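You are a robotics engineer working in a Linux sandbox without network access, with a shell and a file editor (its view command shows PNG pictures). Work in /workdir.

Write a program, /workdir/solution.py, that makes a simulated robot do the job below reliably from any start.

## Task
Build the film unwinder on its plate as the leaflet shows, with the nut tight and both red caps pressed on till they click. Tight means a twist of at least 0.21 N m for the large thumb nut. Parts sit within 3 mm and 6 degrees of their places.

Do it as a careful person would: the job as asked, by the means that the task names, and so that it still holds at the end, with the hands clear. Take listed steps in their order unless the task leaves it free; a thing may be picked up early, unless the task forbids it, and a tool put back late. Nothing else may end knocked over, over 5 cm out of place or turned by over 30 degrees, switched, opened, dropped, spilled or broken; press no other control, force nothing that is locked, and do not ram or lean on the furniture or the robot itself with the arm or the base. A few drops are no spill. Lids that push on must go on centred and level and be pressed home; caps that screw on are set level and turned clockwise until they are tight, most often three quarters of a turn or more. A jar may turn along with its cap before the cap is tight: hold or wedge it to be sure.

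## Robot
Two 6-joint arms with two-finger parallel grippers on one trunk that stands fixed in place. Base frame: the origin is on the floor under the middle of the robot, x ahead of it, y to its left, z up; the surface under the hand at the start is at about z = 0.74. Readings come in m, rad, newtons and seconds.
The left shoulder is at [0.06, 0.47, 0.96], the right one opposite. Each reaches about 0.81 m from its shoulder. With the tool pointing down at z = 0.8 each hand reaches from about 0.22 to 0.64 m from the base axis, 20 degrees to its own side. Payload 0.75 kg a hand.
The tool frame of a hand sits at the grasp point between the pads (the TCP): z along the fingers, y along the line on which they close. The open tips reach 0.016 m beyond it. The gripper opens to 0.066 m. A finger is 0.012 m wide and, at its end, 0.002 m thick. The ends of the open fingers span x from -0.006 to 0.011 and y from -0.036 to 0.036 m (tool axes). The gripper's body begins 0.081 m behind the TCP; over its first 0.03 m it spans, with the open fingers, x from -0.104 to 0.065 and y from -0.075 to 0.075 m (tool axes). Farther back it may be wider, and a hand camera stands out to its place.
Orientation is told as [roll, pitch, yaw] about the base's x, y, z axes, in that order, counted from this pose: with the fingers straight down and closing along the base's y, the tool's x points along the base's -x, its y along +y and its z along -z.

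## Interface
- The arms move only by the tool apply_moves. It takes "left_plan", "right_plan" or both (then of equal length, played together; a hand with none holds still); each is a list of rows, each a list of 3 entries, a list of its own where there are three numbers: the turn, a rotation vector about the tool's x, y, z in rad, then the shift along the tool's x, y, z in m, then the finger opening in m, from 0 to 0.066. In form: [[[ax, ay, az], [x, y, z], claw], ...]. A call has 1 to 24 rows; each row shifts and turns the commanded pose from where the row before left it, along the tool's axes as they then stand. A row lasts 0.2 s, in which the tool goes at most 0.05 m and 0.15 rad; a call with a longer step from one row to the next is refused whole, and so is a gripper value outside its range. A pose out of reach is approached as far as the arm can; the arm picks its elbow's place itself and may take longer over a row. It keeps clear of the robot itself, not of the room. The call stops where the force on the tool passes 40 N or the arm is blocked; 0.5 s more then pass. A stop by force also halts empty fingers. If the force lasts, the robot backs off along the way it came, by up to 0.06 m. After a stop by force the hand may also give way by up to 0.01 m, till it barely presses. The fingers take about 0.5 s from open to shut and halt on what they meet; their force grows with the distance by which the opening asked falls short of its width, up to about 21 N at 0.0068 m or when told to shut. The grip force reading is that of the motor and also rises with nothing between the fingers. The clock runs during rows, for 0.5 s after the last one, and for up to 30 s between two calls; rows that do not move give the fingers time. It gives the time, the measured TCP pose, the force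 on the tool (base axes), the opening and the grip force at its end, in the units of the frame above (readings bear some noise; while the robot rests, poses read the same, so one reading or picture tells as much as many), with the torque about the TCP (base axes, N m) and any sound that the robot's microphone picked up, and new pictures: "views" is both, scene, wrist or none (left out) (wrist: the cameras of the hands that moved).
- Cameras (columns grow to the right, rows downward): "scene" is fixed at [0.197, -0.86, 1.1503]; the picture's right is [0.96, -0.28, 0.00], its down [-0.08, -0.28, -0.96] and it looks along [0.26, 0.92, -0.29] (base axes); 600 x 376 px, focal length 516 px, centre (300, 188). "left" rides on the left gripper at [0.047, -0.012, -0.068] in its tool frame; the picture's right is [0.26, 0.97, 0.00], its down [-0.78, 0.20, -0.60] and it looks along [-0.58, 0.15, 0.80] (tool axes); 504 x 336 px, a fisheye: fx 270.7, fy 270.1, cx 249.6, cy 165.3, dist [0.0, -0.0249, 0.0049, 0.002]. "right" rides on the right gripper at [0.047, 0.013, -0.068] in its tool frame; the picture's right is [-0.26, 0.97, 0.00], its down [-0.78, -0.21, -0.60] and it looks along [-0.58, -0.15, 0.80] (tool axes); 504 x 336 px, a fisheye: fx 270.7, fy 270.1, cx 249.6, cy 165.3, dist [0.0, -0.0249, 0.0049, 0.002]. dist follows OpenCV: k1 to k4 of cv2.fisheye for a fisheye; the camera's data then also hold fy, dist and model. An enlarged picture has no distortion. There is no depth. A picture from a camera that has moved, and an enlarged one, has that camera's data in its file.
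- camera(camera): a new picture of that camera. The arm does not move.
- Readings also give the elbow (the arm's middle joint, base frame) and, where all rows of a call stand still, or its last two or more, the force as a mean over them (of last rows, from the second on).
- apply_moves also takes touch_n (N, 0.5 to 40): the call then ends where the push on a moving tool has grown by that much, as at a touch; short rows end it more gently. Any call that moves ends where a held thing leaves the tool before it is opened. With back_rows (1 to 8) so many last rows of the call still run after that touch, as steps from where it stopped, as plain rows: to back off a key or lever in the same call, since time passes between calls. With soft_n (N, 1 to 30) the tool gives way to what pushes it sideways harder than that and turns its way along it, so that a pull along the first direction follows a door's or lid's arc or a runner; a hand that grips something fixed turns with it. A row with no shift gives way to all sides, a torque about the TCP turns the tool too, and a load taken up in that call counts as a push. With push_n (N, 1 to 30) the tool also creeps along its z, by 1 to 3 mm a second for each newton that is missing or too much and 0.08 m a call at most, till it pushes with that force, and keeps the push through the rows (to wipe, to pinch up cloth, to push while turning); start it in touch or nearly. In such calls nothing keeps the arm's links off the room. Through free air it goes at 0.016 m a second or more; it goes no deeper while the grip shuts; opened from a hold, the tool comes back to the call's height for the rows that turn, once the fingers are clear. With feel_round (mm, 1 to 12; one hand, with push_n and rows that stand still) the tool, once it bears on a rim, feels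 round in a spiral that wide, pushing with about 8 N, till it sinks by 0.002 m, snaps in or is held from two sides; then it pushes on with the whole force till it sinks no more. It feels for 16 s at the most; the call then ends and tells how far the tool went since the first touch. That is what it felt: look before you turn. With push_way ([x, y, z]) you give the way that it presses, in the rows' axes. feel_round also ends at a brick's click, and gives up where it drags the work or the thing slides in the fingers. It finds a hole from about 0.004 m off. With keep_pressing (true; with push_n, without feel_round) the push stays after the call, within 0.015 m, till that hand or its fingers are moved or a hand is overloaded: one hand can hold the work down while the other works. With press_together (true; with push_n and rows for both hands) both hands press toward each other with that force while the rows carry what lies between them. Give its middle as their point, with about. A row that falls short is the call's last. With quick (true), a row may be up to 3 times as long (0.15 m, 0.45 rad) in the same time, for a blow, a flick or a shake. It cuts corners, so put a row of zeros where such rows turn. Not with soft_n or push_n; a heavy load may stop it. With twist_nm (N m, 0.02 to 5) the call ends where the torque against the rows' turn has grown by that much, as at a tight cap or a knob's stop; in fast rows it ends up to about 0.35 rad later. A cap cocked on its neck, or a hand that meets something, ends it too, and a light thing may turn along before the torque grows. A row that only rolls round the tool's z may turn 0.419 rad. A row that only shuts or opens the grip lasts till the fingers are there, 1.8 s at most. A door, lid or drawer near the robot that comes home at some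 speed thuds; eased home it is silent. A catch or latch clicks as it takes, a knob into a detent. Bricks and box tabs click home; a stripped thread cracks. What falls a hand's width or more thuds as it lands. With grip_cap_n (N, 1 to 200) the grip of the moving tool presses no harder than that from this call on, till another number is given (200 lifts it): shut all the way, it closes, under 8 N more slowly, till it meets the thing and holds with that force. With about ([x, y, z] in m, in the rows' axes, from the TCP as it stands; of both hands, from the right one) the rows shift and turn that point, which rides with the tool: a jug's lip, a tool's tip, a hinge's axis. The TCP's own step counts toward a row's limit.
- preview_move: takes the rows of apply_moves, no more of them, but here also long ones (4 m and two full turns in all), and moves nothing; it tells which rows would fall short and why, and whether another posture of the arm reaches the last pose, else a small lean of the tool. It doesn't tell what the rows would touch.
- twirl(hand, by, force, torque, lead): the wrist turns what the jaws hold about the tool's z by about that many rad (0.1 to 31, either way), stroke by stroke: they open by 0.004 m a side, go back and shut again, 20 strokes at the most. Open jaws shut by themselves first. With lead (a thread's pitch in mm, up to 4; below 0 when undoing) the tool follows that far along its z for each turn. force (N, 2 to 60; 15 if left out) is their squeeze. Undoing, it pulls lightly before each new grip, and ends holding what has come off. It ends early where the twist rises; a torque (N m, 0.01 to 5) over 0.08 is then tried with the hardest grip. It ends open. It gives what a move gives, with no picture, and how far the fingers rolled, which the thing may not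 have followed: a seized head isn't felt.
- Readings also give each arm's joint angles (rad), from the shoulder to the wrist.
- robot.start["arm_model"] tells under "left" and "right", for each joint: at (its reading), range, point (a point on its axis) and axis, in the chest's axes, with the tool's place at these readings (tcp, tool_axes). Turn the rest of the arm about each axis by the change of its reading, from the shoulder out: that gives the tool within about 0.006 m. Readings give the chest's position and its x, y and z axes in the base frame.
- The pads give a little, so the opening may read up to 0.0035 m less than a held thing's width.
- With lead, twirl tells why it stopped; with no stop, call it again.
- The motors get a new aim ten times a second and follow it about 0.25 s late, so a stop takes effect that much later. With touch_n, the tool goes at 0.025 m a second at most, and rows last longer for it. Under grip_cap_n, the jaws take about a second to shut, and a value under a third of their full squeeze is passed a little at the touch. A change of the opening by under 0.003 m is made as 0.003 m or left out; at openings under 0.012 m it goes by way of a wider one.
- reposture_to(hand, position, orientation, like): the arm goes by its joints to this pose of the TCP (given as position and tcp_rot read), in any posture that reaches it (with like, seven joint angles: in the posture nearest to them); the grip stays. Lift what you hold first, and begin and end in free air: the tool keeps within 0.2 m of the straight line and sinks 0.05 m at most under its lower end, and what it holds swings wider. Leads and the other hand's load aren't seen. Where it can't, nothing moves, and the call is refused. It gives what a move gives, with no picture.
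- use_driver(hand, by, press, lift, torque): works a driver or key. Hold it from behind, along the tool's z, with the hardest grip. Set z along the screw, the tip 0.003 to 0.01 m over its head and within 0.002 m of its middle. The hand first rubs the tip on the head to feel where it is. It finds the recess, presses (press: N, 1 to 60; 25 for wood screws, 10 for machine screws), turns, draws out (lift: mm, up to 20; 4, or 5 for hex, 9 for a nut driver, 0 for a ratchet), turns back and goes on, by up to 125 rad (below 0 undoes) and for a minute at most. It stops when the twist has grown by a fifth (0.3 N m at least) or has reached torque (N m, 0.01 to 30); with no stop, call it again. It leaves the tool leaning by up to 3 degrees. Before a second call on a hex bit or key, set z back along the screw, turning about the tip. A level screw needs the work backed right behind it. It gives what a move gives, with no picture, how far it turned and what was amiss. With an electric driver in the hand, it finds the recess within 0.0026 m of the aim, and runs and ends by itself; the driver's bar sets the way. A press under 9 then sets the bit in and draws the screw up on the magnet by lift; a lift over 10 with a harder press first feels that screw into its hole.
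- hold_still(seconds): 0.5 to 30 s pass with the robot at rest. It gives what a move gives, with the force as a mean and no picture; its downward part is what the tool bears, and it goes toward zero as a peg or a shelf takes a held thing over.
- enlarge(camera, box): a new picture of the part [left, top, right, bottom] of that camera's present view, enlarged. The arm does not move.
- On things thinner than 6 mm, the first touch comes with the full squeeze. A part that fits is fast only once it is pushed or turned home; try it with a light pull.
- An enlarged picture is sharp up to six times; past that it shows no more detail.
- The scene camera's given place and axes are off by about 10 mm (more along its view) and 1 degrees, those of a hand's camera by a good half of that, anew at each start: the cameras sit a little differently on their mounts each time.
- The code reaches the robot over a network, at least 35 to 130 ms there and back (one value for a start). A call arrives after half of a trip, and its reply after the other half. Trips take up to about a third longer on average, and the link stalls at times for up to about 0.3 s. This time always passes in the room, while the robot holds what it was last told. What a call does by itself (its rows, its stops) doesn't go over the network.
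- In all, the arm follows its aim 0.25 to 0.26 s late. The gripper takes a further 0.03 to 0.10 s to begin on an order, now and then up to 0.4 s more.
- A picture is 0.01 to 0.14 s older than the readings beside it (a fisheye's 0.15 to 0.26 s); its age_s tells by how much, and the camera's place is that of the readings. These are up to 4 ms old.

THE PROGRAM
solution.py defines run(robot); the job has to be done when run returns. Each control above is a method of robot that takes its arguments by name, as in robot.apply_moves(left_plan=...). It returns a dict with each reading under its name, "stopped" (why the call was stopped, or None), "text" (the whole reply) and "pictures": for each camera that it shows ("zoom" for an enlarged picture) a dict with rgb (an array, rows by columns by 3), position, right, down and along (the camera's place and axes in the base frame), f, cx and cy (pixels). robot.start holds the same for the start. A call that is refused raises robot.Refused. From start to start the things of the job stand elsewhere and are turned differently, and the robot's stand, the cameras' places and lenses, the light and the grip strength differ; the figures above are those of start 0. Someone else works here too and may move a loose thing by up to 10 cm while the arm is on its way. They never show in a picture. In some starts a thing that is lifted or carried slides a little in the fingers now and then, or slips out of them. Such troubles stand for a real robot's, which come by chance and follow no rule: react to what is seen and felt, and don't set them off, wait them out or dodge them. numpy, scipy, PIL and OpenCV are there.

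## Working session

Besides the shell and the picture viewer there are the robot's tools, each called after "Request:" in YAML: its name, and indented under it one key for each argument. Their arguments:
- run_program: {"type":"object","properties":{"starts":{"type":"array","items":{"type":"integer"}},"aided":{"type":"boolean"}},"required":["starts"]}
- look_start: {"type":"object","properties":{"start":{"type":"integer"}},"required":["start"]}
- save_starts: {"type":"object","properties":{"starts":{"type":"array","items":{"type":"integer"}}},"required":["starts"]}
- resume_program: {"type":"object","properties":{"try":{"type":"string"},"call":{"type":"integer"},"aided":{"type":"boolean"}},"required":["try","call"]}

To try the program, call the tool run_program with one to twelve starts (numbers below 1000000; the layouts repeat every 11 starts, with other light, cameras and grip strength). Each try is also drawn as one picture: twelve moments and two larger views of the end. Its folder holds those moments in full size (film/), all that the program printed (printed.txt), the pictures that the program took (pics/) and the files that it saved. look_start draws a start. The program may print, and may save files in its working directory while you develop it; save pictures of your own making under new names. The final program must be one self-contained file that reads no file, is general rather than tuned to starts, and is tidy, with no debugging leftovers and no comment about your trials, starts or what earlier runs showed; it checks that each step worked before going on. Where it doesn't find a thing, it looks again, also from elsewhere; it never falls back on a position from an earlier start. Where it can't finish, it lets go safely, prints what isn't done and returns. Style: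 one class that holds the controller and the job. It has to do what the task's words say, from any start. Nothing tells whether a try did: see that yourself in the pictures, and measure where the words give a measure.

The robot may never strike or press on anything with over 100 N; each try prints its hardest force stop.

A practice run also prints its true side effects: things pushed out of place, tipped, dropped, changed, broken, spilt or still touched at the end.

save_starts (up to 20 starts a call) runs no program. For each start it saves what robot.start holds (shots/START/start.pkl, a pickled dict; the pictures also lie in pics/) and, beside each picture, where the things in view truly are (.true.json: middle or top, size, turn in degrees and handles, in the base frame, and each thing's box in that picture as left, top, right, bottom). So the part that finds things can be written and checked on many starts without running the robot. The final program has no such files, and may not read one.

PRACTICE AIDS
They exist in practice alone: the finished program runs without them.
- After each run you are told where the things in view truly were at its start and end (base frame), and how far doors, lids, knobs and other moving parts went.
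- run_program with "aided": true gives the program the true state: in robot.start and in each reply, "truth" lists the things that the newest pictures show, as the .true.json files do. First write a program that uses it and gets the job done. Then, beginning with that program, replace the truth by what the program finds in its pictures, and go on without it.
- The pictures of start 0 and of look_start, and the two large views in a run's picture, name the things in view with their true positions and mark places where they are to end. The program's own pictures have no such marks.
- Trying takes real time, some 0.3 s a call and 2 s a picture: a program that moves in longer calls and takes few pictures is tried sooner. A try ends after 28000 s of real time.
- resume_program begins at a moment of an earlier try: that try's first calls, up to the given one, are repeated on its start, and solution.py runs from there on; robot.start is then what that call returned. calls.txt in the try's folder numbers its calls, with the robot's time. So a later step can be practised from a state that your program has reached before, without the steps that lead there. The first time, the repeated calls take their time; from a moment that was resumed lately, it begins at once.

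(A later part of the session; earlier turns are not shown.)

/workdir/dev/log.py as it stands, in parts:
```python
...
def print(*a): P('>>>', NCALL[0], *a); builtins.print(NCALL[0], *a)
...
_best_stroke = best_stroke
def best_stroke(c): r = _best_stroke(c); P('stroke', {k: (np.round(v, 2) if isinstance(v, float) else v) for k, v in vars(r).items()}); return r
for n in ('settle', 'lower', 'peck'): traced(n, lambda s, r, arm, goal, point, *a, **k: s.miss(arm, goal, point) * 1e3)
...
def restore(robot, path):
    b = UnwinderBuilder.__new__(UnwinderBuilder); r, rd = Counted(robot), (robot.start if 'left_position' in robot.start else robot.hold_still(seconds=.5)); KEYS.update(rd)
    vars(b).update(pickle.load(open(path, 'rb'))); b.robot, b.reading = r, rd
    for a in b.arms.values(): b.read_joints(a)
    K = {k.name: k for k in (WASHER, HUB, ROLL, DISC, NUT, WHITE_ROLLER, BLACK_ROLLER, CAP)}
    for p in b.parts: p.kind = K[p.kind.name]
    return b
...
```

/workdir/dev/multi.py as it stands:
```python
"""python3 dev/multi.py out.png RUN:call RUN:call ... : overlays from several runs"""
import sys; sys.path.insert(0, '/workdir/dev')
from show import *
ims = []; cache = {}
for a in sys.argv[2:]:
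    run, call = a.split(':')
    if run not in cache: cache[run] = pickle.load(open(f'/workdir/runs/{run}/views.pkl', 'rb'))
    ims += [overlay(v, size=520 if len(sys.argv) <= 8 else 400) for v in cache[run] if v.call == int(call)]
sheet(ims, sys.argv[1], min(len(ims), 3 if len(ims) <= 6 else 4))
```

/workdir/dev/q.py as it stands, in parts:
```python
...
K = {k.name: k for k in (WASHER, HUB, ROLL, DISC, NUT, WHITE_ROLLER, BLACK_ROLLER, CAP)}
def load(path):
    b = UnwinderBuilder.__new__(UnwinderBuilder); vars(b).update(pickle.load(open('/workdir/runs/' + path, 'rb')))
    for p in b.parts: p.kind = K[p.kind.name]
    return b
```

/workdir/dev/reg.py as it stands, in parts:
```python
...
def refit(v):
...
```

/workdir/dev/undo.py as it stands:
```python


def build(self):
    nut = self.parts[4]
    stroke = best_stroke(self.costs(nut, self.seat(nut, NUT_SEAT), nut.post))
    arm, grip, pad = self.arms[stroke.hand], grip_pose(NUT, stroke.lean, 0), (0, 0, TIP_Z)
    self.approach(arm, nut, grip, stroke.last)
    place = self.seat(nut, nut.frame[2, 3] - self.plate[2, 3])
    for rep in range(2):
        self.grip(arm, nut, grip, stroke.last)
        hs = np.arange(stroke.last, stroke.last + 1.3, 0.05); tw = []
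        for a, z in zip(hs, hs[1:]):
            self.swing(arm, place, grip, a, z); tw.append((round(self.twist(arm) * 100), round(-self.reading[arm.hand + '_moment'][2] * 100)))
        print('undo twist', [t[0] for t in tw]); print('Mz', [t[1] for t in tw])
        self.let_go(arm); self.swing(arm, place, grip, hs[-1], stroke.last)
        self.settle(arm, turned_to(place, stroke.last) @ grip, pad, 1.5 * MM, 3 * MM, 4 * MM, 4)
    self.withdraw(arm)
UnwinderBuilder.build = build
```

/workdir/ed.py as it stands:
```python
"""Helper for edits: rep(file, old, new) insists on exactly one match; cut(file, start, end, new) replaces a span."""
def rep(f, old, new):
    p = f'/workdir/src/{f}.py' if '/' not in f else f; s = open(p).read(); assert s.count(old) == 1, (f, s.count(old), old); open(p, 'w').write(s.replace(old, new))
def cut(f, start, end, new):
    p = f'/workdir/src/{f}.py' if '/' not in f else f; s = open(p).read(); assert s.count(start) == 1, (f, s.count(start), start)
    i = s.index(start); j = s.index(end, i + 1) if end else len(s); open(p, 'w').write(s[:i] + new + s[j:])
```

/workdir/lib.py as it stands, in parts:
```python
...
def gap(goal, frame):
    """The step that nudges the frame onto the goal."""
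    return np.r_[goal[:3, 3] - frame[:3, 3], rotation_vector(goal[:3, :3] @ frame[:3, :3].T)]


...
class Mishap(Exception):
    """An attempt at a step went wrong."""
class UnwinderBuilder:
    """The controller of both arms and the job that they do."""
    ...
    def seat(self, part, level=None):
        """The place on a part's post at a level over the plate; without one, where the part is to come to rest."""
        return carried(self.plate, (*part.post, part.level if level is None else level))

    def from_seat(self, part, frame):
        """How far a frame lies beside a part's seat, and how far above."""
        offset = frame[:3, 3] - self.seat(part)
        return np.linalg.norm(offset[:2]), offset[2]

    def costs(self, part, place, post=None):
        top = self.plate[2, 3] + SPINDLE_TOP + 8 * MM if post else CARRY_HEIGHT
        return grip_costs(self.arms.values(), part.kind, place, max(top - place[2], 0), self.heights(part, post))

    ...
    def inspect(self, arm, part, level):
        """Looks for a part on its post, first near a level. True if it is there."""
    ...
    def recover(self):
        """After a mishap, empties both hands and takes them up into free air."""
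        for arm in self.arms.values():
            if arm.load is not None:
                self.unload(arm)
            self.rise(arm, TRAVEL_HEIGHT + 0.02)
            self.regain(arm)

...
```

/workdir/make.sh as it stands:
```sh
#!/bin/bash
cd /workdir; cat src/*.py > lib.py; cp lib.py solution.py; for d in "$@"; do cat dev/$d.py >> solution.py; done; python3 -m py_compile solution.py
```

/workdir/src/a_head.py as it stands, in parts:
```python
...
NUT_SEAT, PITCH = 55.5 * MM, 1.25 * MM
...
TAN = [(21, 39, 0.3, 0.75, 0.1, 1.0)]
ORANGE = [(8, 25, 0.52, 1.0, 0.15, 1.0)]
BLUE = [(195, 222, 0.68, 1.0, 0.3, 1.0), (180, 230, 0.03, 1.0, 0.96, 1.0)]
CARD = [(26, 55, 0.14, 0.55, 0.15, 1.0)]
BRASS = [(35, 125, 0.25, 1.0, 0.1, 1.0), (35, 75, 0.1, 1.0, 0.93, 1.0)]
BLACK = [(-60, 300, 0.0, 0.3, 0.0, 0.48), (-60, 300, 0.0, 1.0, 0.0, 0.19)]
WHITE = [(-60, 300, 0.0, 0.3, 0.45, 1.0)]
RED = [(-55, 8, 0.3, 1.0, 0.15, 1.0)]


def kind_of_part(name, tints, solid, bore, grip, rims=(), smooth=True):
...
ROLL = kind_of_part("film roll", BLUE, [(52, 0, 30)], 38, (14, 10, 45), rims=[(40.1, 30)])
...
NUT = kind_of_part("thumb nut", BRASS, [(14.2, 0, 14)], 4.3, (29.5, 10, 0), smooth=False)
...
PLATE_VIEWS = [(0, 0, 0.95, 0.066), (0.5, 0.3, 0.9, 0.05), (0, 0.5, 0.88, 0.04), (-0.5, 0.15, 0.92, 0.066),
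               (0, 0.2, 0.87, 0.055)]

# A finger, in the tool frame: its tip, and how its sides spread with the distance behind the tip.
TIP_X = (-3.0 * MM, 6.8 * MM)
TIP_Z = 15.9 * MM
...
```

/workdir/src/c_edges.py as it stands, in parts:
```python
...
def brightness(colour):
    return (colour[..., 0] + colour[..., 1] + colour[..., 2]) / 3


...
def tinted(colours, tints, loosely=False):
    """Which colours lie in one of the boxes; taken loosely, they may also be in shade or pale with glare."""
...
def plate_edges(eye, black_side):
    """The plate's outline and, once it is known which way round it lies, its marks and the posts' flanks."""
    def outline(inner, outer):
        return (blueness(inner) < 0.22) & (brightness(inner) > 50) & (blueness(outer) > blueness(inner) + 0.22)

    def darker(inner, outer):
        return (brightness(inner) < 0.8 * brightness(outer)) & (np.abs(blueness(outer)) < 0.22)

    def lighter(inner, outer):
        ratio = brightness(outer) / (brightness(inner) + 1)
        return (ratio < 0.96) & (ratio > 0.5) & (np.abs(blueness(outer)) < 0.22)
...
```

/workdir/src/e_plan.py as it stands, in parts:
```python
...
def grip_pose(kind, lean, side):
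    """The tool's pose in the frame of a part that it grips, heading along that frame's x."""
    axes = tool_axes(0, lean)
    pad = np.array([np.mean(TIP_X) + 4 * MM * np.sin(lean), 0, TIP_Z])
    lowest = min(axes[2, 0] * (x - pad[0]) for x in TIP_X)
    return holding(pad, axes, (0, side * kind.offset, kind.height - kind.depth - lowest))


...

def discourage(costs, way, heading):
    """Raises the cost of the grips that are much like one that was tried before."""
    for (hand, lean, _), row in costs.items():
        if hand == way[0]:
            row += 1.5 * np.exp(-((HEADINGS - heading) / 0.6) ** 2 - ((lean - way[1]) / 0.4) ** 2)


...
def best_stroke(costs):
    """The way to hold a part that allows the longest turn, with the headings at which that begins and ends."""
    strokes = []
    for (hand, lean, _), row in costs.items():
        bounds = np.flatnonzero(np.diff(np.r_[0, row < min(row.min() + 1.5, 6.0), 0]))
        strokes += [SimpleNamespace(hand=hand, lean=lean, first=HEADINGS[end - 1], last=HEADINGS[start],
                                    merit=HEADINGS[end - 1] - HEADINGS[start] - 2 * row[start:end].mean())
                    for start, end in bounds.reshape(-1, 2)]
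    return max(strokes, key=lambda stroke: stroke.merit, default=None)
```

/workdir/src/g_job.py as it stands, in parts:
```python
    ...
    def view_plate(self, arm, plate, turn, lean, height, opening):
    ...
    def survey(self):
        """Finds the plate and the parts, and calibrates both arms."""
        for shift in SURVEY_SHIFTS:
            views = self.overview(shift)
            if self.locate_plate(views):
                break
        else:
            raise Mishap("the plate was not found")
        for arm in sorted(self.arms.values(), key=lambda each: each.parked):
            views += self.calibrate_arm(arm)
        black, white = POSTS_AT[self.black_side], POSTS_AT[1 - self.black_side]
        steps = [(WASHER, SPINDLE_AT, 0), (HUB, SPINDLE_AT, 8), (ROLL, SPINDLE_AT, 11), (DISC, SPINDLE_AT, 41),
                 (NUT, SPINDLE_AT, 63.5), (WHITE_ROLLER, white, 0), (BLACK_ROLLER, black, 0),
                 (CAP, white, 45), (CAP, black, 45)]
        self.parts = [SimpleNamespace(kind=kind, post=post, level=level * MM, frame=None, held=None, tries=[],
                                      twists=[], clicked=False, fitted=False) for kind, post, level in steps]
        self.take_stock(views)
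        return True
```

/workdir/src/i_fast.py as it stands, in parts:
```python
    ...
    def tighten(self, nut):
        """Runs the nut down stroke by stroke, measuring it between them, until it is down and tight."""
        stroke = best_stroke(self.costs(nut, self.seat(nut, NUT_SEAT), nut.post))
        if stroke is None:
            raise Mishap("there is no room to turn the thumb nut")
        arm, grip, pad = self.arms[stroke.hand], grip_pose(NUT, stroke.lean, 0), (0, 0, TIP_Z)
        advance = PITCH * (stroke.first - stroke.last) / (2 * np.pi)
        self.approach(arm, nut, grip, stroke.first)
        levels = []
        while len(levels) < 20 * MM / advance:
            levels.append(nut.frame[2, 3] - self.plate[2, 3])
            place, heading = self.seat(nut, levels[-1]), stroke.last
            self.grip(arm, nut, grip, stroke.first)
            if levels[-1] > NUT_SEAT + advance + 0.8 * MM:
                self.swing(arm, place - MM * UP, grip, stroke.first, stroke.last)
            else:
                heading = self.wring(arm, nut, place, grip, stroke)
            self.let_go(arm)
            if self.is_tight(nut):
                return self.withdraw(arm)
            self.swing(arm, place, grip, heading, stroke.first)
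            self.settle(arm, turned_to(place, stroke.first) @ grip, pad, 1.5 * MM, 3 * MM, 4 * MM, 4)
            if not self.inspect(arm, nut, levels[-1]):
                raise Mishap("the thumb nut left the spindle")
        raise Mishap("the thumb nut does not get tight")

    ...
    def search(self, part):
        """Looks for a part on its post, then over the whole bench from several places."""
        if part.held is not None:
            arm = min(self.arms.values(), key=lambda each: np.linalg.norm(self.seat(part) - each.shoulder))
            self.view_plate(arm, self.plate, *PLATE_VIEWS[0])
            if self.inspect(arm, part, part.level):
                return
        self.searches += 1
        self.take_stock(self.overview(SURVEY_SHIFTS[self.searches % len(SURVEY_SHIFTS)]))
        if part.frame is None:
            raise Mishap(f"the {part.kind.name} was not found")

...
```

```bash
cd /workdir; python3 dev/multi.py v/a.png 026_start51:189 026_start55:316 035_start73001:320 035_start73001:347 026_start58:270 032_start2010:666; grep -n -B3 -A12 "fit 189" runs/026_start51/log.txt | cut -c1-150 | head -40; cat runs/026_start51/printed.txt
```

```text
192-[182-184 t=178] recover  
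193-ADVANCE 184 film roll
194-      g 185 l to [538.1  60.9 950. ] miss [ 1.7  1.  -3.7 -0.5  4.6 13.6] lead [  0.8 -25.1  -6.6   7.1   3.   -1.2] q3 0.56 F [-5.4  4.7 -4.5] ed
195:    fit 189 film roll share 0.00 n 0 moved [0. 0. 0. 0. 0. 0.] tilt [0. 0.]
196:    fit 189 film roll share 0.00 n 0 moved [0. 0. 0. 0. 0. 0.] tilt [0. 0.]
197:    fit 189 film roll share 0.00 n 0 moved [0. 0. 0. 0. 0. 0.] tilt [0. 0.]
198:    fit 189 film roll share 0.00 n 0 moved [0. 0. 0. 0. 0. 0.] tilt [0. 0.]
199:    fit 189 film roll share 0.00 n 0 moved [0. 0. 0. 0. 0. 0.] tilt [0. 0.]
200:    fit 189 film roll share 0.00 n 0 moved [0. 0. 0. 0. 0. 0.] tilt [0. 0.]
201:    fit 189 film roll share 0.00 n 0 moved [0. 0. 0. 0. 0. 0.] tilt [0. 0.]
202:    fit 189 film roll share 0.00 n 0 moved [0. 0. 0. 0. 0. 0.] tilt [0. 0.]
203:    fit 189 film roll share 0.00 n 0 moved [0. 0. 0. 0. 0. 0.] tilt [0. 0.]
204:    fit 189 film roll share 0.00 n 0 moved [0. 0. 0. 0. 0. 0.] tilt [0. 0.]
205:    fit 189 film roll share 0.00 n 0 moved [0. 0. 0. 0. 0. 0.] tilt [0. 0.]
206:    fit 189 film roll share 0.00 n 0 moved [0. 0. 0. 0. 0. 0.] tilt [0. 0.]
207:    fit 189 film roll share 0.00 n 0 moved [0. 0. 0. 0. 0. 0.] tilt [0. 0.]
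208:    fit 189 film roll share 0.00 n 0 moved [0. 0. 0. 0. 0. 0.] tilt [0. 0.]
209:    fit 189 film roll share 0.00 n 0 moved [0. 0. 0. 0. 0. 0.] tilt [0. 0.]
210:    fit 189 film roll share 0.00 n 0 moved [0. 0. 0. 0. 0. 0.] tilt [0. 0.]
211:    fit 189 film roll share 0.00 n 0 moved [0. 0. 0. 0. 0. 0.] tilt [0. 0.]
212:    fit 189 film roll share 0.00 n 0 moved [0. 0. 0. 0. 0. 0.] tilt [0. 0.]
213-[187-189 t=182] inspect False ('film roll', None)
214-      g 190 l to [ 340.  170. 1040.] miss [ 0.3  2.  -2.7 11.2 10.5  0.2] lead [ -3.6 -25.5   2.3  11.3  10.8  -0.6] q3 1.41 F [ 8.7 -7.9  2.9] ed
215-      g 193 l to [ 480.  170. 1040.] miss [  0.2  -2.8   3.3  -3.2 -10.4   4. ] lead [ -2.5  14.6 -21.8   1.6   8.    0. ] q3 0.88 F [-12.    8.1 
216-      g 196 r to [ 340. -130. 1040.] miss [ 3.5  1.5 -7.2 -4.  12.7  1.1] lead [  1.   25.8 -19.3   1.4   2.4   4.7] q3 1.27 F [-5.6 -7.8 -4.3] ed
217-      g 199 r to [ 480. -130. 1040.] miss [ -0.7   0.1  -3.8 -10.9   1.6   3.5] lead [-0.6  5.7  6.8 -8.7 -6.7 -2.6] q3 0.60 F [-11.9 -10.4  -6.4]
218-[201-201 t=194] take_stock  [('brake washer', [537, 81, 749]), ('roll hub', [537, 81, 757]), ('film roll', [332, 138, 740]), ('clamp disc', [372, 
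219-[184-201 t=194] search  
220-ADVANCE 201 film roll
221-[201-201 t=194] plan  ('film roll', 'left', [0.15, -1.0, 0.88, -1.65, -1.5], None)
222-      g 202 r to [ 270. -350. 1000.] miss [ -1.   -0.2  -2.7 -22.4  27.8  -3. ] lead [  5.9 -10.7  12.1 -10.6  10.3   9.1] q3 2.16 F [5.6 4.7 0.5]
223-      g 203 l to [288.2 155.5 870. ] miss [-2.1  1.8 -0.6 -7.1  4.9 -7.7] lead [ -0.1   5.9  15.5  21.2  -8.4 -20.1] q3 1.96 F [ 2.3 -1.8  3.3] ed
224-    fit 205 film roll share 0.96 n 177 moved [-3.8 -0.6  0.8 -2.1 -4.1  0. ] tilt [-4.1  2.1]
182 Mishap: the film roll is not held.
774 The film unwinder is built.
```

View /workdir/v/a.png

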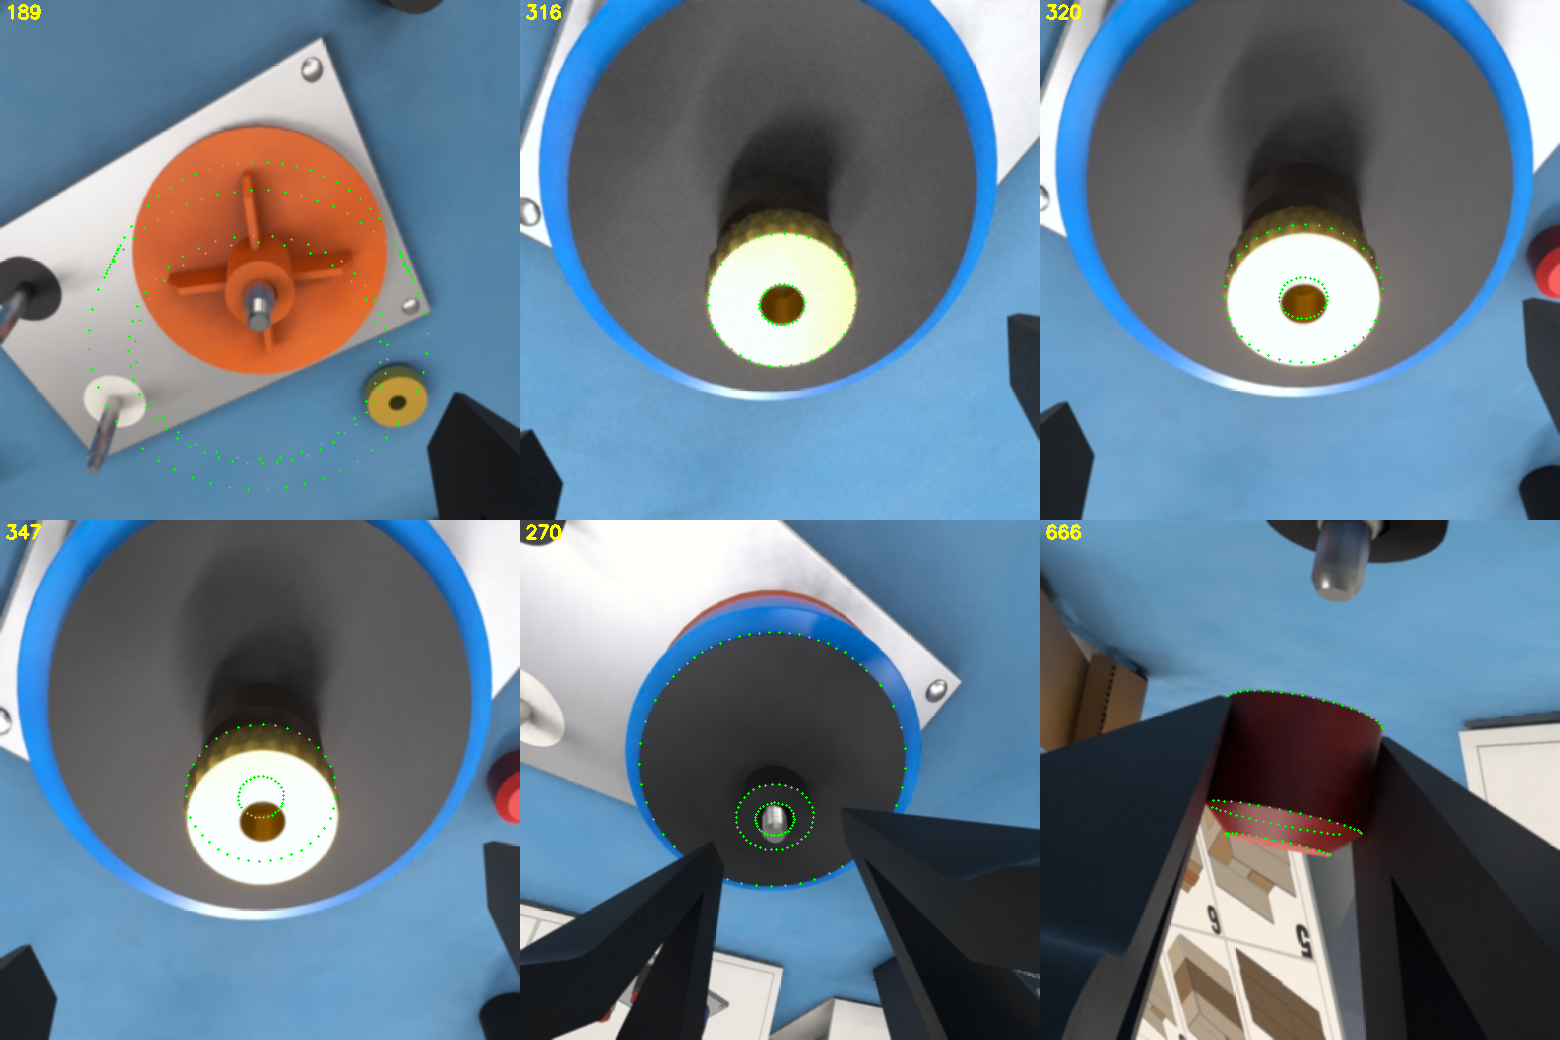

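```bash
cd /workdir; python3 - <<'E'
from ed import rep
rep('src/a_head.py', '''RED = [(-55, 8, 0.3, 1.0, 0.15, 1.0)]
''', '''RED = [(-55, 8, 0.3, 1.0, 0.15, 1.0)]
BLOWN_OUT = 245                                # level of green from which glare leaves bare metal no colour
''')
rep('src/c_edges.py', '''    def outline(inner, outer):
        alike = tinted(outer, kind.tints) & ~((kind.tints is BLACK) & (brightness(outer) > 2 * brightness(inner) + 25))
        return tinted(inner, kind.tints, not strict) & ~(strict & alike)

    def bore(inner, outer):
        return tinted(outer, CARD if kind is ROLL else kind.tints, not strict) & (
            ~tinted(inner, kind.tints + CARD) | (brightness(inner) < (0.8 if strict else 1.0) * brightness(outer)))
''', '''    def own(colours, tints, loosely):
        return tinted(colours, tints, loosely) | (tints is BRASS) & (colours[..., 1] > BLOWN_OUT)

    def outline(inner, outer):
        lighter = (kind.tints is BLACK) & (brightness(outer) > 2 * brightness(inner) + 25)
        alike = own(outer, kind.tints, False) & ~lighter
        return own(inner, kind.tints, not strict) & ~(strict & alike)

    def bore(inner, outer):
        return own(outer, CARD if kind is ROLL else kind.tints, not strict) & (
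            ~tinted(inner, kind.tints + CARD) | (brightness(inner) < (0.8 if strict else 1.0) * brightness(outer)))
''')
rep('src/e_plan.py', '''def discourage(costs, way, heading):
    """Raises the cost of the grips that are much like one that was tried before."""
    for (hand, lean, _), row in costs.items():
        if hand == way[0]:''', '''def discourage(costs, way, heading):
    """Raises the cost of the grips that are much like one that was tried before."""
    for (hand, lean, _), row in costs.items():
        if hand == way[0]:''')
rep('src/e_plan.py', '''    for (hand, lean, _), row in costs.items():
        bounds''', '''    for way, row in costs.items():
        bounds''')
rep('src/e_plan.py', '''SimpleNamespace(hand=hand, lean=lean, first=''', '''SimpleNamespace(way=way, first=''')
rep('src/i_fast.py', '''        stroke = best_stroke(self.costs(nut, self.seat(nut, NUT_SEAT), nut.post))
        if stroke is None:
            raise Mishap("there is no room to turn the thumb nut")
        arm, grip, pad = self.arms[stroke.hand], grip_pose(NUT, stroke.lean, 0), (0, 0, TIP_Z)
''', '''        costs = self.costs(nut, self.seat(nut, NUT_SEAT), nut.post)
        for tried in nut.strokes:
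            discourage(costs, tried.way, tried.first)
        stroke = best_stroke(costs)
        if stroke is None:
            raise Mishap("there is no room to turn the thumb nut")
        nut.strokes.append(stroke)
        hand, lean, side = stroke.way
        arm, grip, pad = self.arms[hand], grip_pose(NUT, lean, side), (0, 0, TIP_Z)
''')
rep('src/i_fast.py', '''        """Looks for a part on its post, then over the whole bench from several places."""
        if part.held is not None:
            arm = min(self.arms.values(), key=lambda each: np.linalg.norm(self.seat(part) - each.shoulder))
            self.view_plate(arm, self.plate, *PLATE_VIEWS[0])
            if self.inspect(arm, part, part.level):
                return
''', '''        """Looks for a part on its post, if it has been held, then over the whole bench; both from several places."""
        arm = min(self.arms.values(), key=lambda each: np.linalg.norm(self.seat(part) - each.shoulder))
        for turn in SEARCH_TURNS if part.held is not None else ():
            self.view_plate(arm, self.plate, turn, *PLATE_VIEWS[0][1:])
            if self.inspect(arm, part, part.level):
                return
''')
rep('src/a_head.py', '''               (0, 0.2, 0.87, 0.055)]
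''', '''               (0, 0.2, 0.87, 0.055)]
SEARCH_TURNS = (0, 0.6, -0.6)
''')
rep('src/g_job.py', '''                                      twists=[], clicked=False, fitted=False) for kind, post, level in steps]''',
'''                                      strokes=[], twists=[], clicked=False, fitted=False)
                      for kind, post, level in steps]''')
rep('dev/log.py', "{k: (np.round(v, 2) if isinstance(v, float) else v) for k, v in vars(r).items()}", "r.way[0], np.round([r.way[1], r.first, r.last, r.merit], 2).tolist()")
rep('dev/log.py', "    for p in b.parts: p.kind = K[p.kind.name]", "    for p in b.parts: p.kind = K[p.kind.name]; p.strokes = getattr(p, 'strokes', [])")
rep('dev/undo.py', "self.arms[stroke.hand], grip_pose(NUT, stroke.lean, 0)", "self.arms[stroke.way[0]], grip_pose(NUT, stroke.way[1], 0)")
E
./make.sh; python3 dev/reg.py > v/reg1.txt; diff v/reg0.txt v/reg1.txt | cut -c1-150; grep -n "stroke" dev/plans.py
```

```text
5c5
< thumb nut     bench  0 93 100 100 | held 94 96 97 99 | post  0 96 97 100
---
> thumb nut     bench  0 96 100 100 | held 94 96 97 99 | post  0 96 97 100
14d13
< 026_start55 316 thumb nut bench 0.69 50 [ -1.1   0.3  -0.7  -0.9 -10. ] vs old [ 0.   0.   0.   0.3 -0.1]
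36,39c35,38
< 035_start73001 320 thumb nut bench 0.19 14 [ 1.  -2.6  3.6 -1.1 -1.6] vs old [ 0.  -0.   0.   0.  -0.4]
< 035_start73001 329 thumb nut bench 0.24 17 [ 1.4 -2.4 -3.   3.1 -0.4] vs old [-0.   0.  -0.   0.1  0. ]
< 035_start73001 338 thumb nut bench 0.28 20 [ 1.2 -2.1 -3.7  2.4 -0.1] vs old [-0.1  0.1 -0.4 -0.9 -0.3]
< 035_start73001 347 thumb nut bench 0.29 21 [ 0.6 -1.5 -5.9 -3.5 -5.2] vs old [-0.1  0.3 -0.9 -3.5 -4.8]
---
> 035_start73001 320 thumb nut bench 1.00 72 [-0.9  0.2  0.1  5.3 -6.5] vs old [-1.9  2.8 -3.5  6.4 -5.3]
> 035_start73001 329 thumb nut bench 1.00 72 [-0.7  0.4 -0.5  3.6  1.5] vs old [-2.1  2.8  2.5  0.6  1.9]
> 035_start73001 338 thumb nut bench 1.00 72 [-0.7  0.4 -0.4  2.5 -1. ] vs old [-2.   2.7  2.9 -0.9 -1.3]
> 035_start73001 347 thumb nut bench 1.00 72 [-0.9  0.6 -0.8  2.7 -0.4] vs old [-1.6  2.3  4.1  2.8  0. ]
42c41
< 40 s
---
> 42 s
```

```bash
cd /workdir; cat > dev/stress.py <<'E'
import sys, glob; sys.path.insert(0,'/workdir/dev')
from reg import *
def two(f):
    cv2.setNumThreads(1); out = []
    for v in pickle.load(open(f, 'rb')):
        base = np.float32(v.image); t = v.task; v.image = base; f0 = refit(v)
        if f0.share < .55 or f0.count <= 35: continue
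        for g in (0.75, 1.3):
            v.image = np.minimum(base * g, 255); f1 = refit(v)
            out.append((v.run, v.call, t['kind'], 'held' if t['held'] else 'post' if t['span'] < .006 else 'bench', g, f1.share, f1.count, np.linalg.norm(gap(f1.frame, f0.frame)[:3]) * 1e3, v.bench[1]))
    return out
if __name__ == '__main__':
    R = sum(Pool(2).map(two, sorted(glob.glob('/workdir/reg/*.pkl'))), [])
    print('exposure', np.percentile([r[8] for r in R], (0, 10, 50, 90, 100)))
    for k in K:
        for g in (0.75, 1.3):
            print(k.ljust(13), g, ' | '.join('%s %d/%d fail, %d off' % (m, sum(r[5] < .55 or r[6] <= 35 for r in S), len(S), sum(r[5] >= .55 and r[6] > 35 and r[7] > 1 for r in S)) for m in ('bench', 'held', 'post') for S in [[r for r in R if r[2] == k and r[3] == m and r[4] == g]]))
    for r in R:
        if r[5] < .55 or r[6] <= 35 or r[7] > 1.5: print(*r[:5], '%.2f %d off %.1f exp %.0f' % r[5:])
E
python3 dev/stress.py | head -70
```

```text
exposure [110.  125.5 141.5 156.  167.5]
brake washer  0.75 bench 0/80 fail, 0 off | held 0/38 fail, 0 off | post 0/38 fail, 0 off
brake washer  1.3 bench 0/80 fail, 0 off | held 0/38 fail, 0 off | post 0/38 fail, 0 off
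roll hub      0.75 bench 0/81 fail, 0 off | held 0/38 fail, 0 off | post 0/38 fail, 0 off
roll hub      1.3 bench 6/81 fail, 1 off | held 0/38 fail, 0 off | post 0/38 fail, 0 off
film roll     0.75 bench 0/78 fail, 0 off | held 0/38 fail, 0 off | post 0/38 fail, 0 off
film roll     1.3 bench 0/78 fail, 0 off | held 0/38 fail, 0 off | post 0/38 fail, 0 off
clamp disc    0.75 bench 0/80 fail, 0 off | held 0/38 fail, 0 off | post 0/38 fail, 0 off
clamp disc    1.3 bench 1/80 fail, 0 off | held 0/38 fail, 0 off | post 0/38 fail, 0 off
thumb nut     0.75 bench 4/157 fail, 0 off | held 0/39 fail, 0 off | post 0/226 fail, 0 off
thumb nut     1.3 bench 0/157 fail, 5 off | held 0/39 fail, 0 off | post 0/226 fail, 0 off
white roller  0.75 bench 0/74 fail, 0 off | held 0/37 fail, 1 off | post 0/37 fail, 0 off
white roller  1.3 bench 0/74 fail, 19 off | held 0/37 fail, 1 off | post 0/37 fail, 0 off
black roller  0.75 bench 0/74 fail, 0 off | held 0/37 fail, 0 off | post 0/37 fail, 0 off
black roller  1.3 bench 0/74 fail, 0 off | held 0/37 fail, 0 off | post 0/37 fail, 0 off
red cap       0.75 bench 0/162 fail, 0 off | held 0/80 fail, 0 off | post 0/74 fail, 0 off
red cap       1.3 bench 0/162 fail, 0 off | held 0/80 fail, 0 off | post 0/74 fail, 2 off
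026_start54 135 roll hub bench 1.3 0.23 30 off 0.9 exp 148
026_start54 139 roll hub bench 1.3 0.24 31 off 5.9 exp 148
026_start56 134 roll hub bench 1.3 0.73 92 off 4.0 exp 147
029_start101 108 roll hub bench 1.3 0.24 31 off 1.7 exp 152
029_start101 130 roll hub bench 1.3 0.19 24 off 2.6 exp 152
029_start101 489 white roller bench 1.3 0.81 117 off 1.9 exp 152
029_start606 226 clamp disc bench 1.3 0.18 23 off 5.9 exp 141
029_start808 447 white roller bench 1.3 0.96 138 off 1.5 exp 168
032_start2005 113 roll hub bench 1.3 0.09 12 off 2.8 exp 156
032_start2006 118 roll hub bench 1.3 0.54 66 off 0.5 exp 136
035_start73001 320 thumb nut bench 0.75 0.19 14 off 4.9 exp 149
035_start73001 329 thumb nut bench 0.75 0.24 17 off 4.4 exp 149
035_start73001 338 thumb nut bench 0.75 0.26 19 off 4.4 exp 149
035_start73001 347 thumb nut bench 0.75 0.29 21 off 5.0 exp 149
```

```bash
cd /workdir; python3 dev/multi.py v/a.png 026_start54:135 029_start101:108 032_start2005:113 029_start606:226 029_start101:489 026_start56:134; for a in 026_start54:135 029_start101:108 032_start2005:113 029_start606:226; do grep "fit ${a#*:} " runs/${a%:*}/log.txt | cut -c1-100; done
```

```text
    fit 135 roll hub share 1.00 n 128 moved [ 1.8 -0.8  2.2  2.6 -0.4 -0. ] tilt [-0.4 -2.6]
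    fit 108 roll hub share 1.00 n 128 moved [ 1.1  1.9 -1.2 -0.3  2.1  0. ] tilt [2.1 0.3]
    fit 113 roll hub share 1.00 n 128 moved [-0.   2.2 -1.5  4.  -0.3 -0. ] tilt [-0.3 -4. ]
    fit 226 clamp disc share 0.89 n 114 moved [-1.8 -3.7  2.5 -5.6 -0.7 -0. ] tilt [-0.7  5.6]
```

View /workdir/v/a.png

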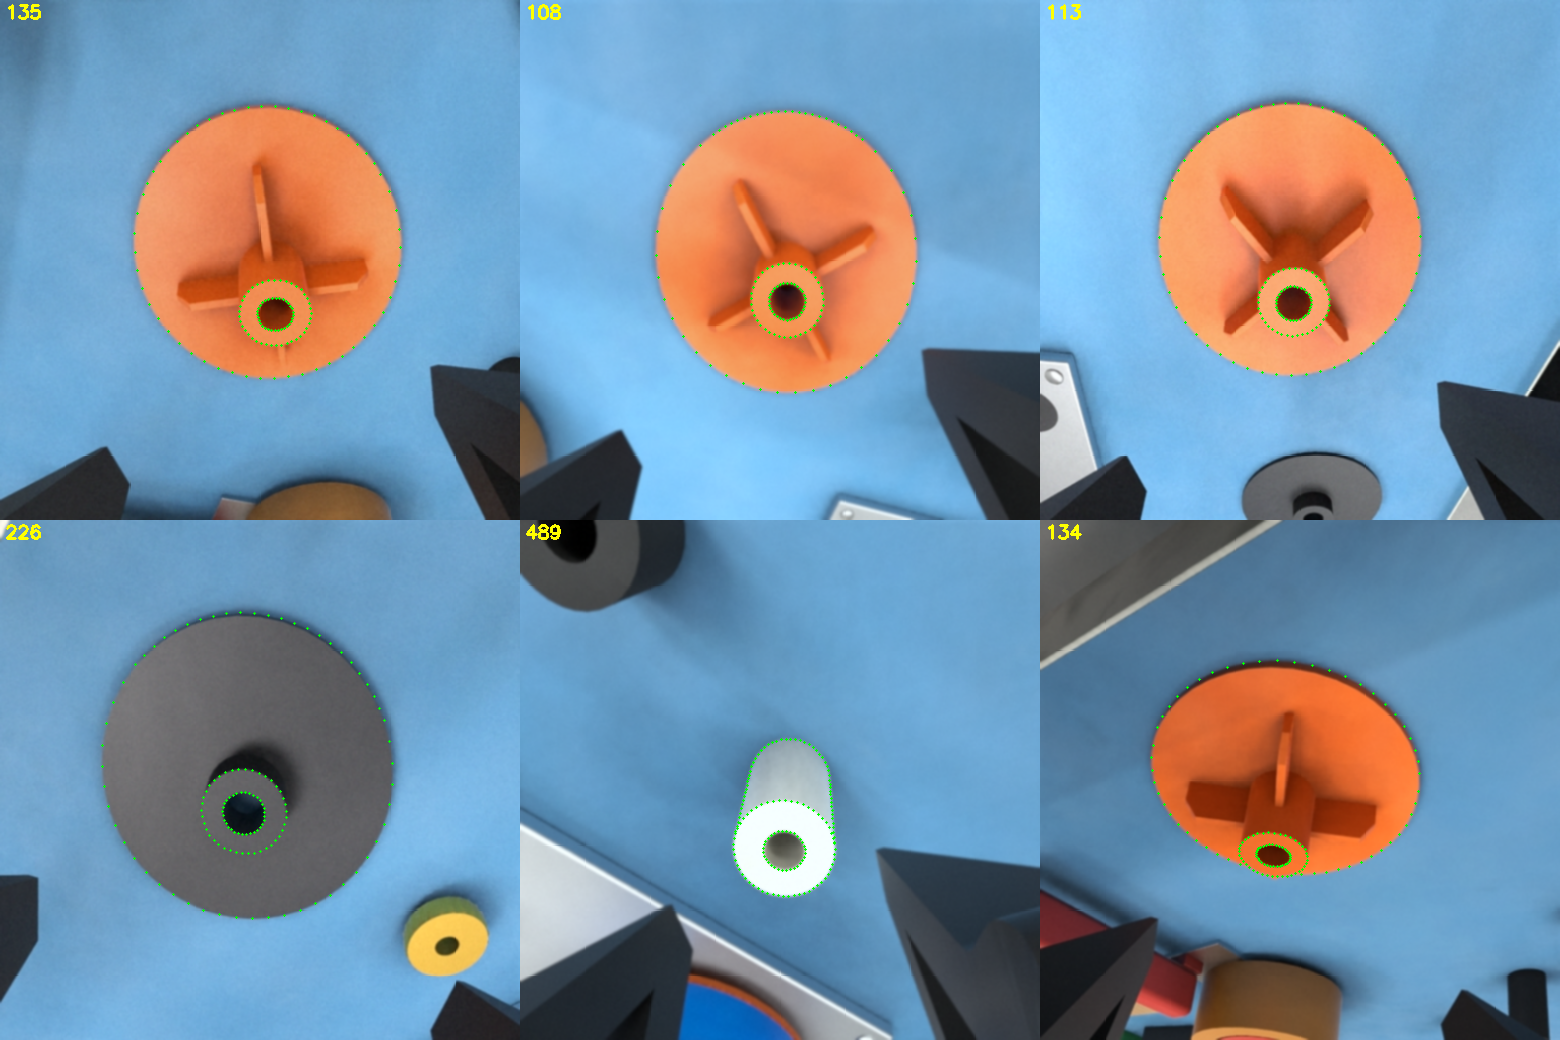

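```bash
cd /workdir; python3 - <<'E'
from ed import rep
rep('src/a_head.py', 'ORANGE = [(8, 25, 0.52, 1.0, 0.15, 1.0)]', 'ORANGE = [(8, 25, 0.52, 1.0, 0.15, 1.0), (8, 38, 0.33, 1.0, 0.96, 1.0)]')
E
./make.sh; python3 dev/reg.py > v/reg2.txt; diff v/reg1.txt v/reg2.txt | cut -c1-150; python3 dev/stress.py | grep -i "hub"
cat > dev/seek.py <<'E'

_adv2 = UnwinderBuilder.advance
def probe(self, part):
    keep = part.frame; out = []
    arm = min(self.arms.values(), key=lambda each: np.linalg.norm(self.seat(part) - each.shoulder))
    self.recover()
    for turn in SEARCH_TURNS:
        self.view_plate(arm, self.plate, turn, *PLATE_VIEWS[0][1:])
        ok = self.inspect(arm, part, part.level); out.append((bool(ok), round(VIEWS[-1].best / 60, 2), None if not ok else round(self.from_seat(part, part.frame)[1] * 1e3, 1)))
        part.frame = keep
    return out
def advance2(self, part):
    if not part.fitted and not part.tries: print('before', part.kind.name, probe(self, part))
    done = _adv2(self, part)
    if done:
        part.fitted = False; print('after ', part.kind.name, probe(self, part)); part.fitted = True
    return done
UnwinderBuilder.advance = advance2
E
./make.sh log seek
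```

```text
2c2
< roll hub      bench 11 90 96 99 | held 90 93 96 97 | post 15 78 82 86
---
> roll hub      bench  9 90 96 99 | held 90 93 96 97 | post 15 78 82 86
18c18
< 029_start101 112 roll hub bench 0.11 14 [-0.5 -1.3 -1.  -0.5 -0.8] vs old [-1.7  2.1 -0.8  0.4 -0.3]
---
> 029_start101 112 roll hub bench 0.09 11 [ 0.7 -1.5 -2.9  1.3 -5.4] vs old [-0.5  1.9 -2.8  2.1 -4.9]
41c41
< 42 s
---
> 35 s
roll hub      0.75 bench 0/81 fail, 0 off | held 0/38 fail, 0 off | post 0/38 fail, 0 off
roll hub      1.3 bench 0/81 fail, 0 off | held 0/38 fail, 0 off | post 0/38 fail, 0 off
```

Request:
run_program:
  starts: [73001,73003]

```text
start 73001: the program ran to its end; ended at 1106 s after 1037 calls; force stops 0; side effects: none; picture: runs/040_start73001/film.png
truly, at the start (base frame, m): brake washer middle [0.537, 0.033, 0.744], turned -77.0 degrees; roll hub middle [0.281, -0.255, 0.756], turned 80.0 degrees; guard film roll middle [0.323, 0.079, 0.755], turned -94.0 degrees; clamp disc middle [0.278, -0.118, 0.747], turned -156.0 degrees; black guide roller middle [0.321, -0.008, 0.762], turned 78.0 degrees; white guide roller middle [0.484, -0.299, 0.762], turned 29.0 degrees; large thumb nut middle [0.583, -0.062, 0.747], turned -56.0 degrees; red end cap middle [0.394, -0.083, 0.747], turned 139.0 degrees; red end cap middle [0.409, -0.269, 0.747], turned -51.0 degrees; yellow lead middle [0.326, 0.179, 0.743]; yellow plug middle [0.451, 0.157, 0.746], turned 90.0 degrees; yellow plug middle [0.451, 0.201, 0.746], turned 90.0 degrees; blue lead middle [0.326, 0.267, 0.743]; blue plug middle [0.451, 0.245, 0.746], turned 90.0 degrees; red tape gun middle [0.409, -0.421, 0.769], turned 10.0 degrees; blue plug middle [0.451, 0.289, 0.746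], turned 90.0 degrees
truly, at the end (base frame, m): brake washer middle [0.48, -0.07, 0.752], turned -95.0 degrees; roll hub middle [0.479, -0.07, 0.772], turned 70.0 degrees; guard film roll middle [0.479, -0.07, 0.774], turned -112.0 degrees; clamp disc middle [0.479, -0.07, 0.796], turned 172.0 degrees; black guide roller middle [0.448, -0.167, 0.77], turned 49.0 degrees; white guide roller middle [0.513, -0.167, 0.77], turned 80.0 degrees; large thumb nut middle [0.48, -0.07, 0.81], turned -157.0 degrees; red end cap middle [0.447, -0.167, 0.801], turned 148.0 degrees; red end cap middle [0.513, -0.167, 0.801], turned -37.0 degrees; red lead middle [0.326, 0.355, 0.743]; blue lead middle [0.326, 0.267, 0.743]; red tape gun middle [0.409, -0.421, 0.769], turned 10.0 degrees; yellow lead middle [0.326, 0.179, 0.743]; red plug middle [0.451, 0.377, 0.746], turned 90.0 degrees; white plug middle [0.451, 0.421, 0.746], turned 90.0 degrees; blue plug middle [0.451, 0.245, 0.746], turned 90.0 degrees
truly, parts that move: brown carton left bottom flap turns from 90 (shut) to 0 (open) degrees: 0 at the start, 0 to 0 on the way, 0 at the end; brown carton left top flap turns from 90 (shut) to 0 (open) degrees: 0 at the start, 0 to 0 on the way, 0 at the end; brown carton left wall turns from 90 (shut) to 0 (open) degrees: 2 at the start, 2 to 2 on the way, 2 at the end; brown carton front top flap turns from 90 (shut) to 0 (open) degrees: 0 at the start, 0 to 0 on the way, 0 at the end
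66 before brake washer [(False, 0.0, None), (False, 0.0, None), (False, 0.0, None)]
140 after  brake washer [(True, 0.96, np.float64(-1.5)), (True, 0.96, np.float64(-1.1)), (True, 0.94, np.float64(-1.6))]
155 before roll hub [(False, 0.05, None), (False, 0.02, None), (False, 0.06, None)]
225 after  roll hub [(True, 0.96, np.float64(-1.2)), (True, 0.96, np.float64(-1.8)), (True, 0.95, np.float64(-1.1))]
240 before film roll [(False, 0.0, None), (False, 0.0, None), (False, 0.0, None)]
316 after  film roll [(True, 0.98, np.float64(-1.5)), (True, 0.97, np.float64(-1.5)), (True, 0.97, np.float64(-1.5))]
331 before clamp disc [(False, 0.0, None), (False, 0.0, None), (False, 0.0, None)]
397 after  clamp disc [(True, 0.73, np.float64(-2.1)), (True, 0.55, np.float64(-1.8)), (True, 0.82, np.float64(-1.9))]
412 before thumb nut [(False, 0.0, None), (False, 0.0, None), (False, 0.0, None)]
434 Mishap: the right arm stopped: stopped in row 5 (right hand): the held thing left the tool; the commanded pose is now the measured one.
708 after  thumb nut [(True, 0.99, np.float64(-7.4)), (True, 1.0, np.float64(-7.4)), (True, 1.0, np.float64(-7.6))]
723 before white roller [(False, 0.13, None), (False, 0.22, None), (False, 0.1, None)]
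793 after  white roller [(True, 0.88, np.float64(-0.4)), (True, 0.91, np.float64(-0.4)), (True, 0.94, np.float64(0.6))]
808 before black roller [(True, 0.73, np.float64(28.9)), (True, 0.74, np.float64(29.4)), (False, 0.14, None)]
877 after  black roller [(True, 0.86, np.float64(0.5)), (True, 0.99, np.float64(-1.3)), (True, 0.92, np.float64(-1.4))]
892 before red cap [(False, 0.0, None), (False, 0.0, None), (False, 0.0, None)]
954 after  red cap [(True, 1.0, np.float64(-0.7)), (True, 1.0, np.float64(-0.7)), (True, 0.99, np.float64(-1.0))]
969 before red cap [(False, 0.0, None), (False, 0.0, None), (False, 0.0, None)]
1036 after  red cap [(True, 0.96, np.float64(0.7)), (True, 0.99, np.float64(2.7)), (True, 0.97, np.float64(0.4))]
1036 The film unwinder is built.

start 73003: the program ran to its end; ended at 1146 s after 992 calls; force stops 0; side effects: none; picture: runs/040_start73003/film.png
truly, at the start (base frame, m): brake washer middle [0.555, 0.226, 0.744], turned 171.0 degrees; roll hub middle [0.322, -0.11, 0.756], turned 178.0 degrees; guard film roll middle [0.339, 0.222, 0.755], turned -103.0 degrees; clamp disc middle [0.365, 0.028, 0.747], turned -82.0 degrees; black guide roller middle [0.464, 0.167, 0.762], turned -61.0 degrees; white guide roller middle [0.563, -0.122, 0.762], turned 123.0 degrees; large thumb nut middle [0.624, 0.106, 0.747], turned -106.0 degrees; red end cap middle [0.404, -0.065, 0.747], turned -33.0 degrees; red end cap middle [0.479, -0.116, 0.747], turned -99.0 degrees; red tape gun middle [0.459, -0.271, 0.769], turned 10.0 degrees; yellow lead middle [0.376, 0.329, 0.743]; yellow plug middle [0.501, 0.307, 0.746], turned 90.0 degrees; blue lead middle [0.376, 0.417, 0.743]; yellow plug middle [0.501, 0.351, 0.746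], turned 90.0 degrees; brown carton left bottom flap middle [0.33, -0.435, 0.748], turned to 0.0 degrees (shut 90.0, open 0.0); brown carton left wall middle [0.405, -0.435, 0.748], turned to 2.0 degrees (shut 90.0, open 0.0)
truly, at the end (base frame, m): brake washer middle [0.53, 0.08, 0.752], turned 146.0 degrees; roll hub middle [0.53, 0.08, 0.772], turned -155.0 degrees; guard film roll middle [0.53, 0.079, 0.774], turned -53.0 degrees; clamp disc middle [0.529, 0.08, 0.796], turned -73.0 degrees; black guide roller middle [0.498, -0.017, 0.77], turned -129.0 degrees; white guide roller middle [0.563, -0.016, 0.77], turned 175.0 degrees; large thumb nut middle [0.53, 0.08, 0.81], turned -57.0 degrees; red end cap middle [0.563, -0.017, 0.801], turned 19.0 degrees; red end cap middle [0.497, -0.017, 0.801], turned -49.0 degrees; brown carton left bottom flap middle [0.33, -0.435, 0.748], turned to 0.0 degrees (shut 90.0, open 0.0); yellow lead middle [0.376, 0.329, 0.743]; brown carton front bottom flap middle [0.326, -0.465, 0.742], turned to 0.0 degrees (shut 90.0, open 0.0); blue lead middle [0.376, 0.417, 0.743]; brown carton left wall middle [0.405, -0.435, 0.748], turned to 2.0 degrees (shut 90.0, open 0.0); brown carton middle [0.405, -0.465, 0.742], turned -90.0 degrees; red lead middle [0.376, 0.505, 0.743]
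truly, parts that move: brown carton left bottom flap turns from 90 (shut) to 0 (open) degrees: 0 at the start, 0 to 0 on the way, 0 at the end; brown carton left wall turns from 90 (shut) to 0 (open) degrees: 2 at the start, 2 to 2 on the way, 2 at the end; brown carton front bottom flap turns from 90 (shut) to 0 (open) degrees: 0 at the start, 0 to 0 on the way, 0 at the end; brown carton left top flap turns from 90 (shut) to 0 (open) degrees: 0 at the start, 0 to 0 on the way, 0 at the end; brown carton back bottom flap turns from 90 (shut) to 0 (open) degrees: 0 at the start, 0 to 0 on the way, 0 at the end
68 before brake washer [(False, 0.0, None), (False, 0.0, None), (False, 0.0, None)]
138 after  brake washer [(True, 0.96, np.float64(-1.7)), (True, 0.94, np.float64(-1.4)), (True, 0.96, np.float64(-1.5))]
153 before roll hub [(False, 0.04, None), (False, 0.04, None), (False, 0.04, None)]
227 after  roll hub [(True, 0.9, np.float64(-1.1)), (True, 0.92, np.float64(-1.6)), (True, 0.93, np.float64(-1.4))]
242 before film roll [(False, 0.0, None), (False, 0.01, None), (False, 0.0, None)]
310 after  film roll [(True, 0.99, np.float64(-1.5)), (True, 0.99, np.float64(-1.9)), (True, 0.99, np.float64(-1.7))]
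325 before clamp disc [(False, 0.01, None), (False, 0.0, None), (False, 0.0, None)]
392 after  clamp disc [(True, 0.79, np.float64(-1.8)), (True, 0.87, np.float64(-1.5)), (True, 0.79, np.float64(-1.0))]
407 before thumb nut [(False, 0.0, None), (False, 0.0, None), (False, 0.0, None)]
637 after  thumb nut [(True, 1.0, np.float64(-7.6)), (True, 1.0, np.float64(-8.0)), (True, 1.0, np.float64(-7.6))]
653 before white roller [(False, 0.05, None), (False, 0.06, None), (False, 0.08, None)]
728 after  white roller [(True, 0.97, np.float64(-0.9)), (True, 0.96, np.float64(-1.5)), (True, 0.98, np.float64(-0.7))]
743 before black roller [(False, 0.09, None), (False, 0.13, None), (False, 0.09, None)]
823 after  black roller [(True, 0.96, np.float64(-1.1)), (True, 0.96, np.float64(-1.0)), (True, 0.97, np.float64(-0.9))]
838 before red cap [(False, 0.0, None), (False, 0.0, None), (False, 0.0, None)]
909 after  red cap [(True, 0.9, np.float64(-0.4)), (False, 0.09, None), (True, 0.97, np.float64(-0.2))]
924 before red cap [(False, 0.0, None), (False, 0.0, None), (False, 0.0, None)]
991 after  red cap [(True, 0.98, np.float64(-0.1)), (True, 0.99, np.float64(0.2)), (True, 1.0, np.float64(0.1))]
991 The film unwinder is built.
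```

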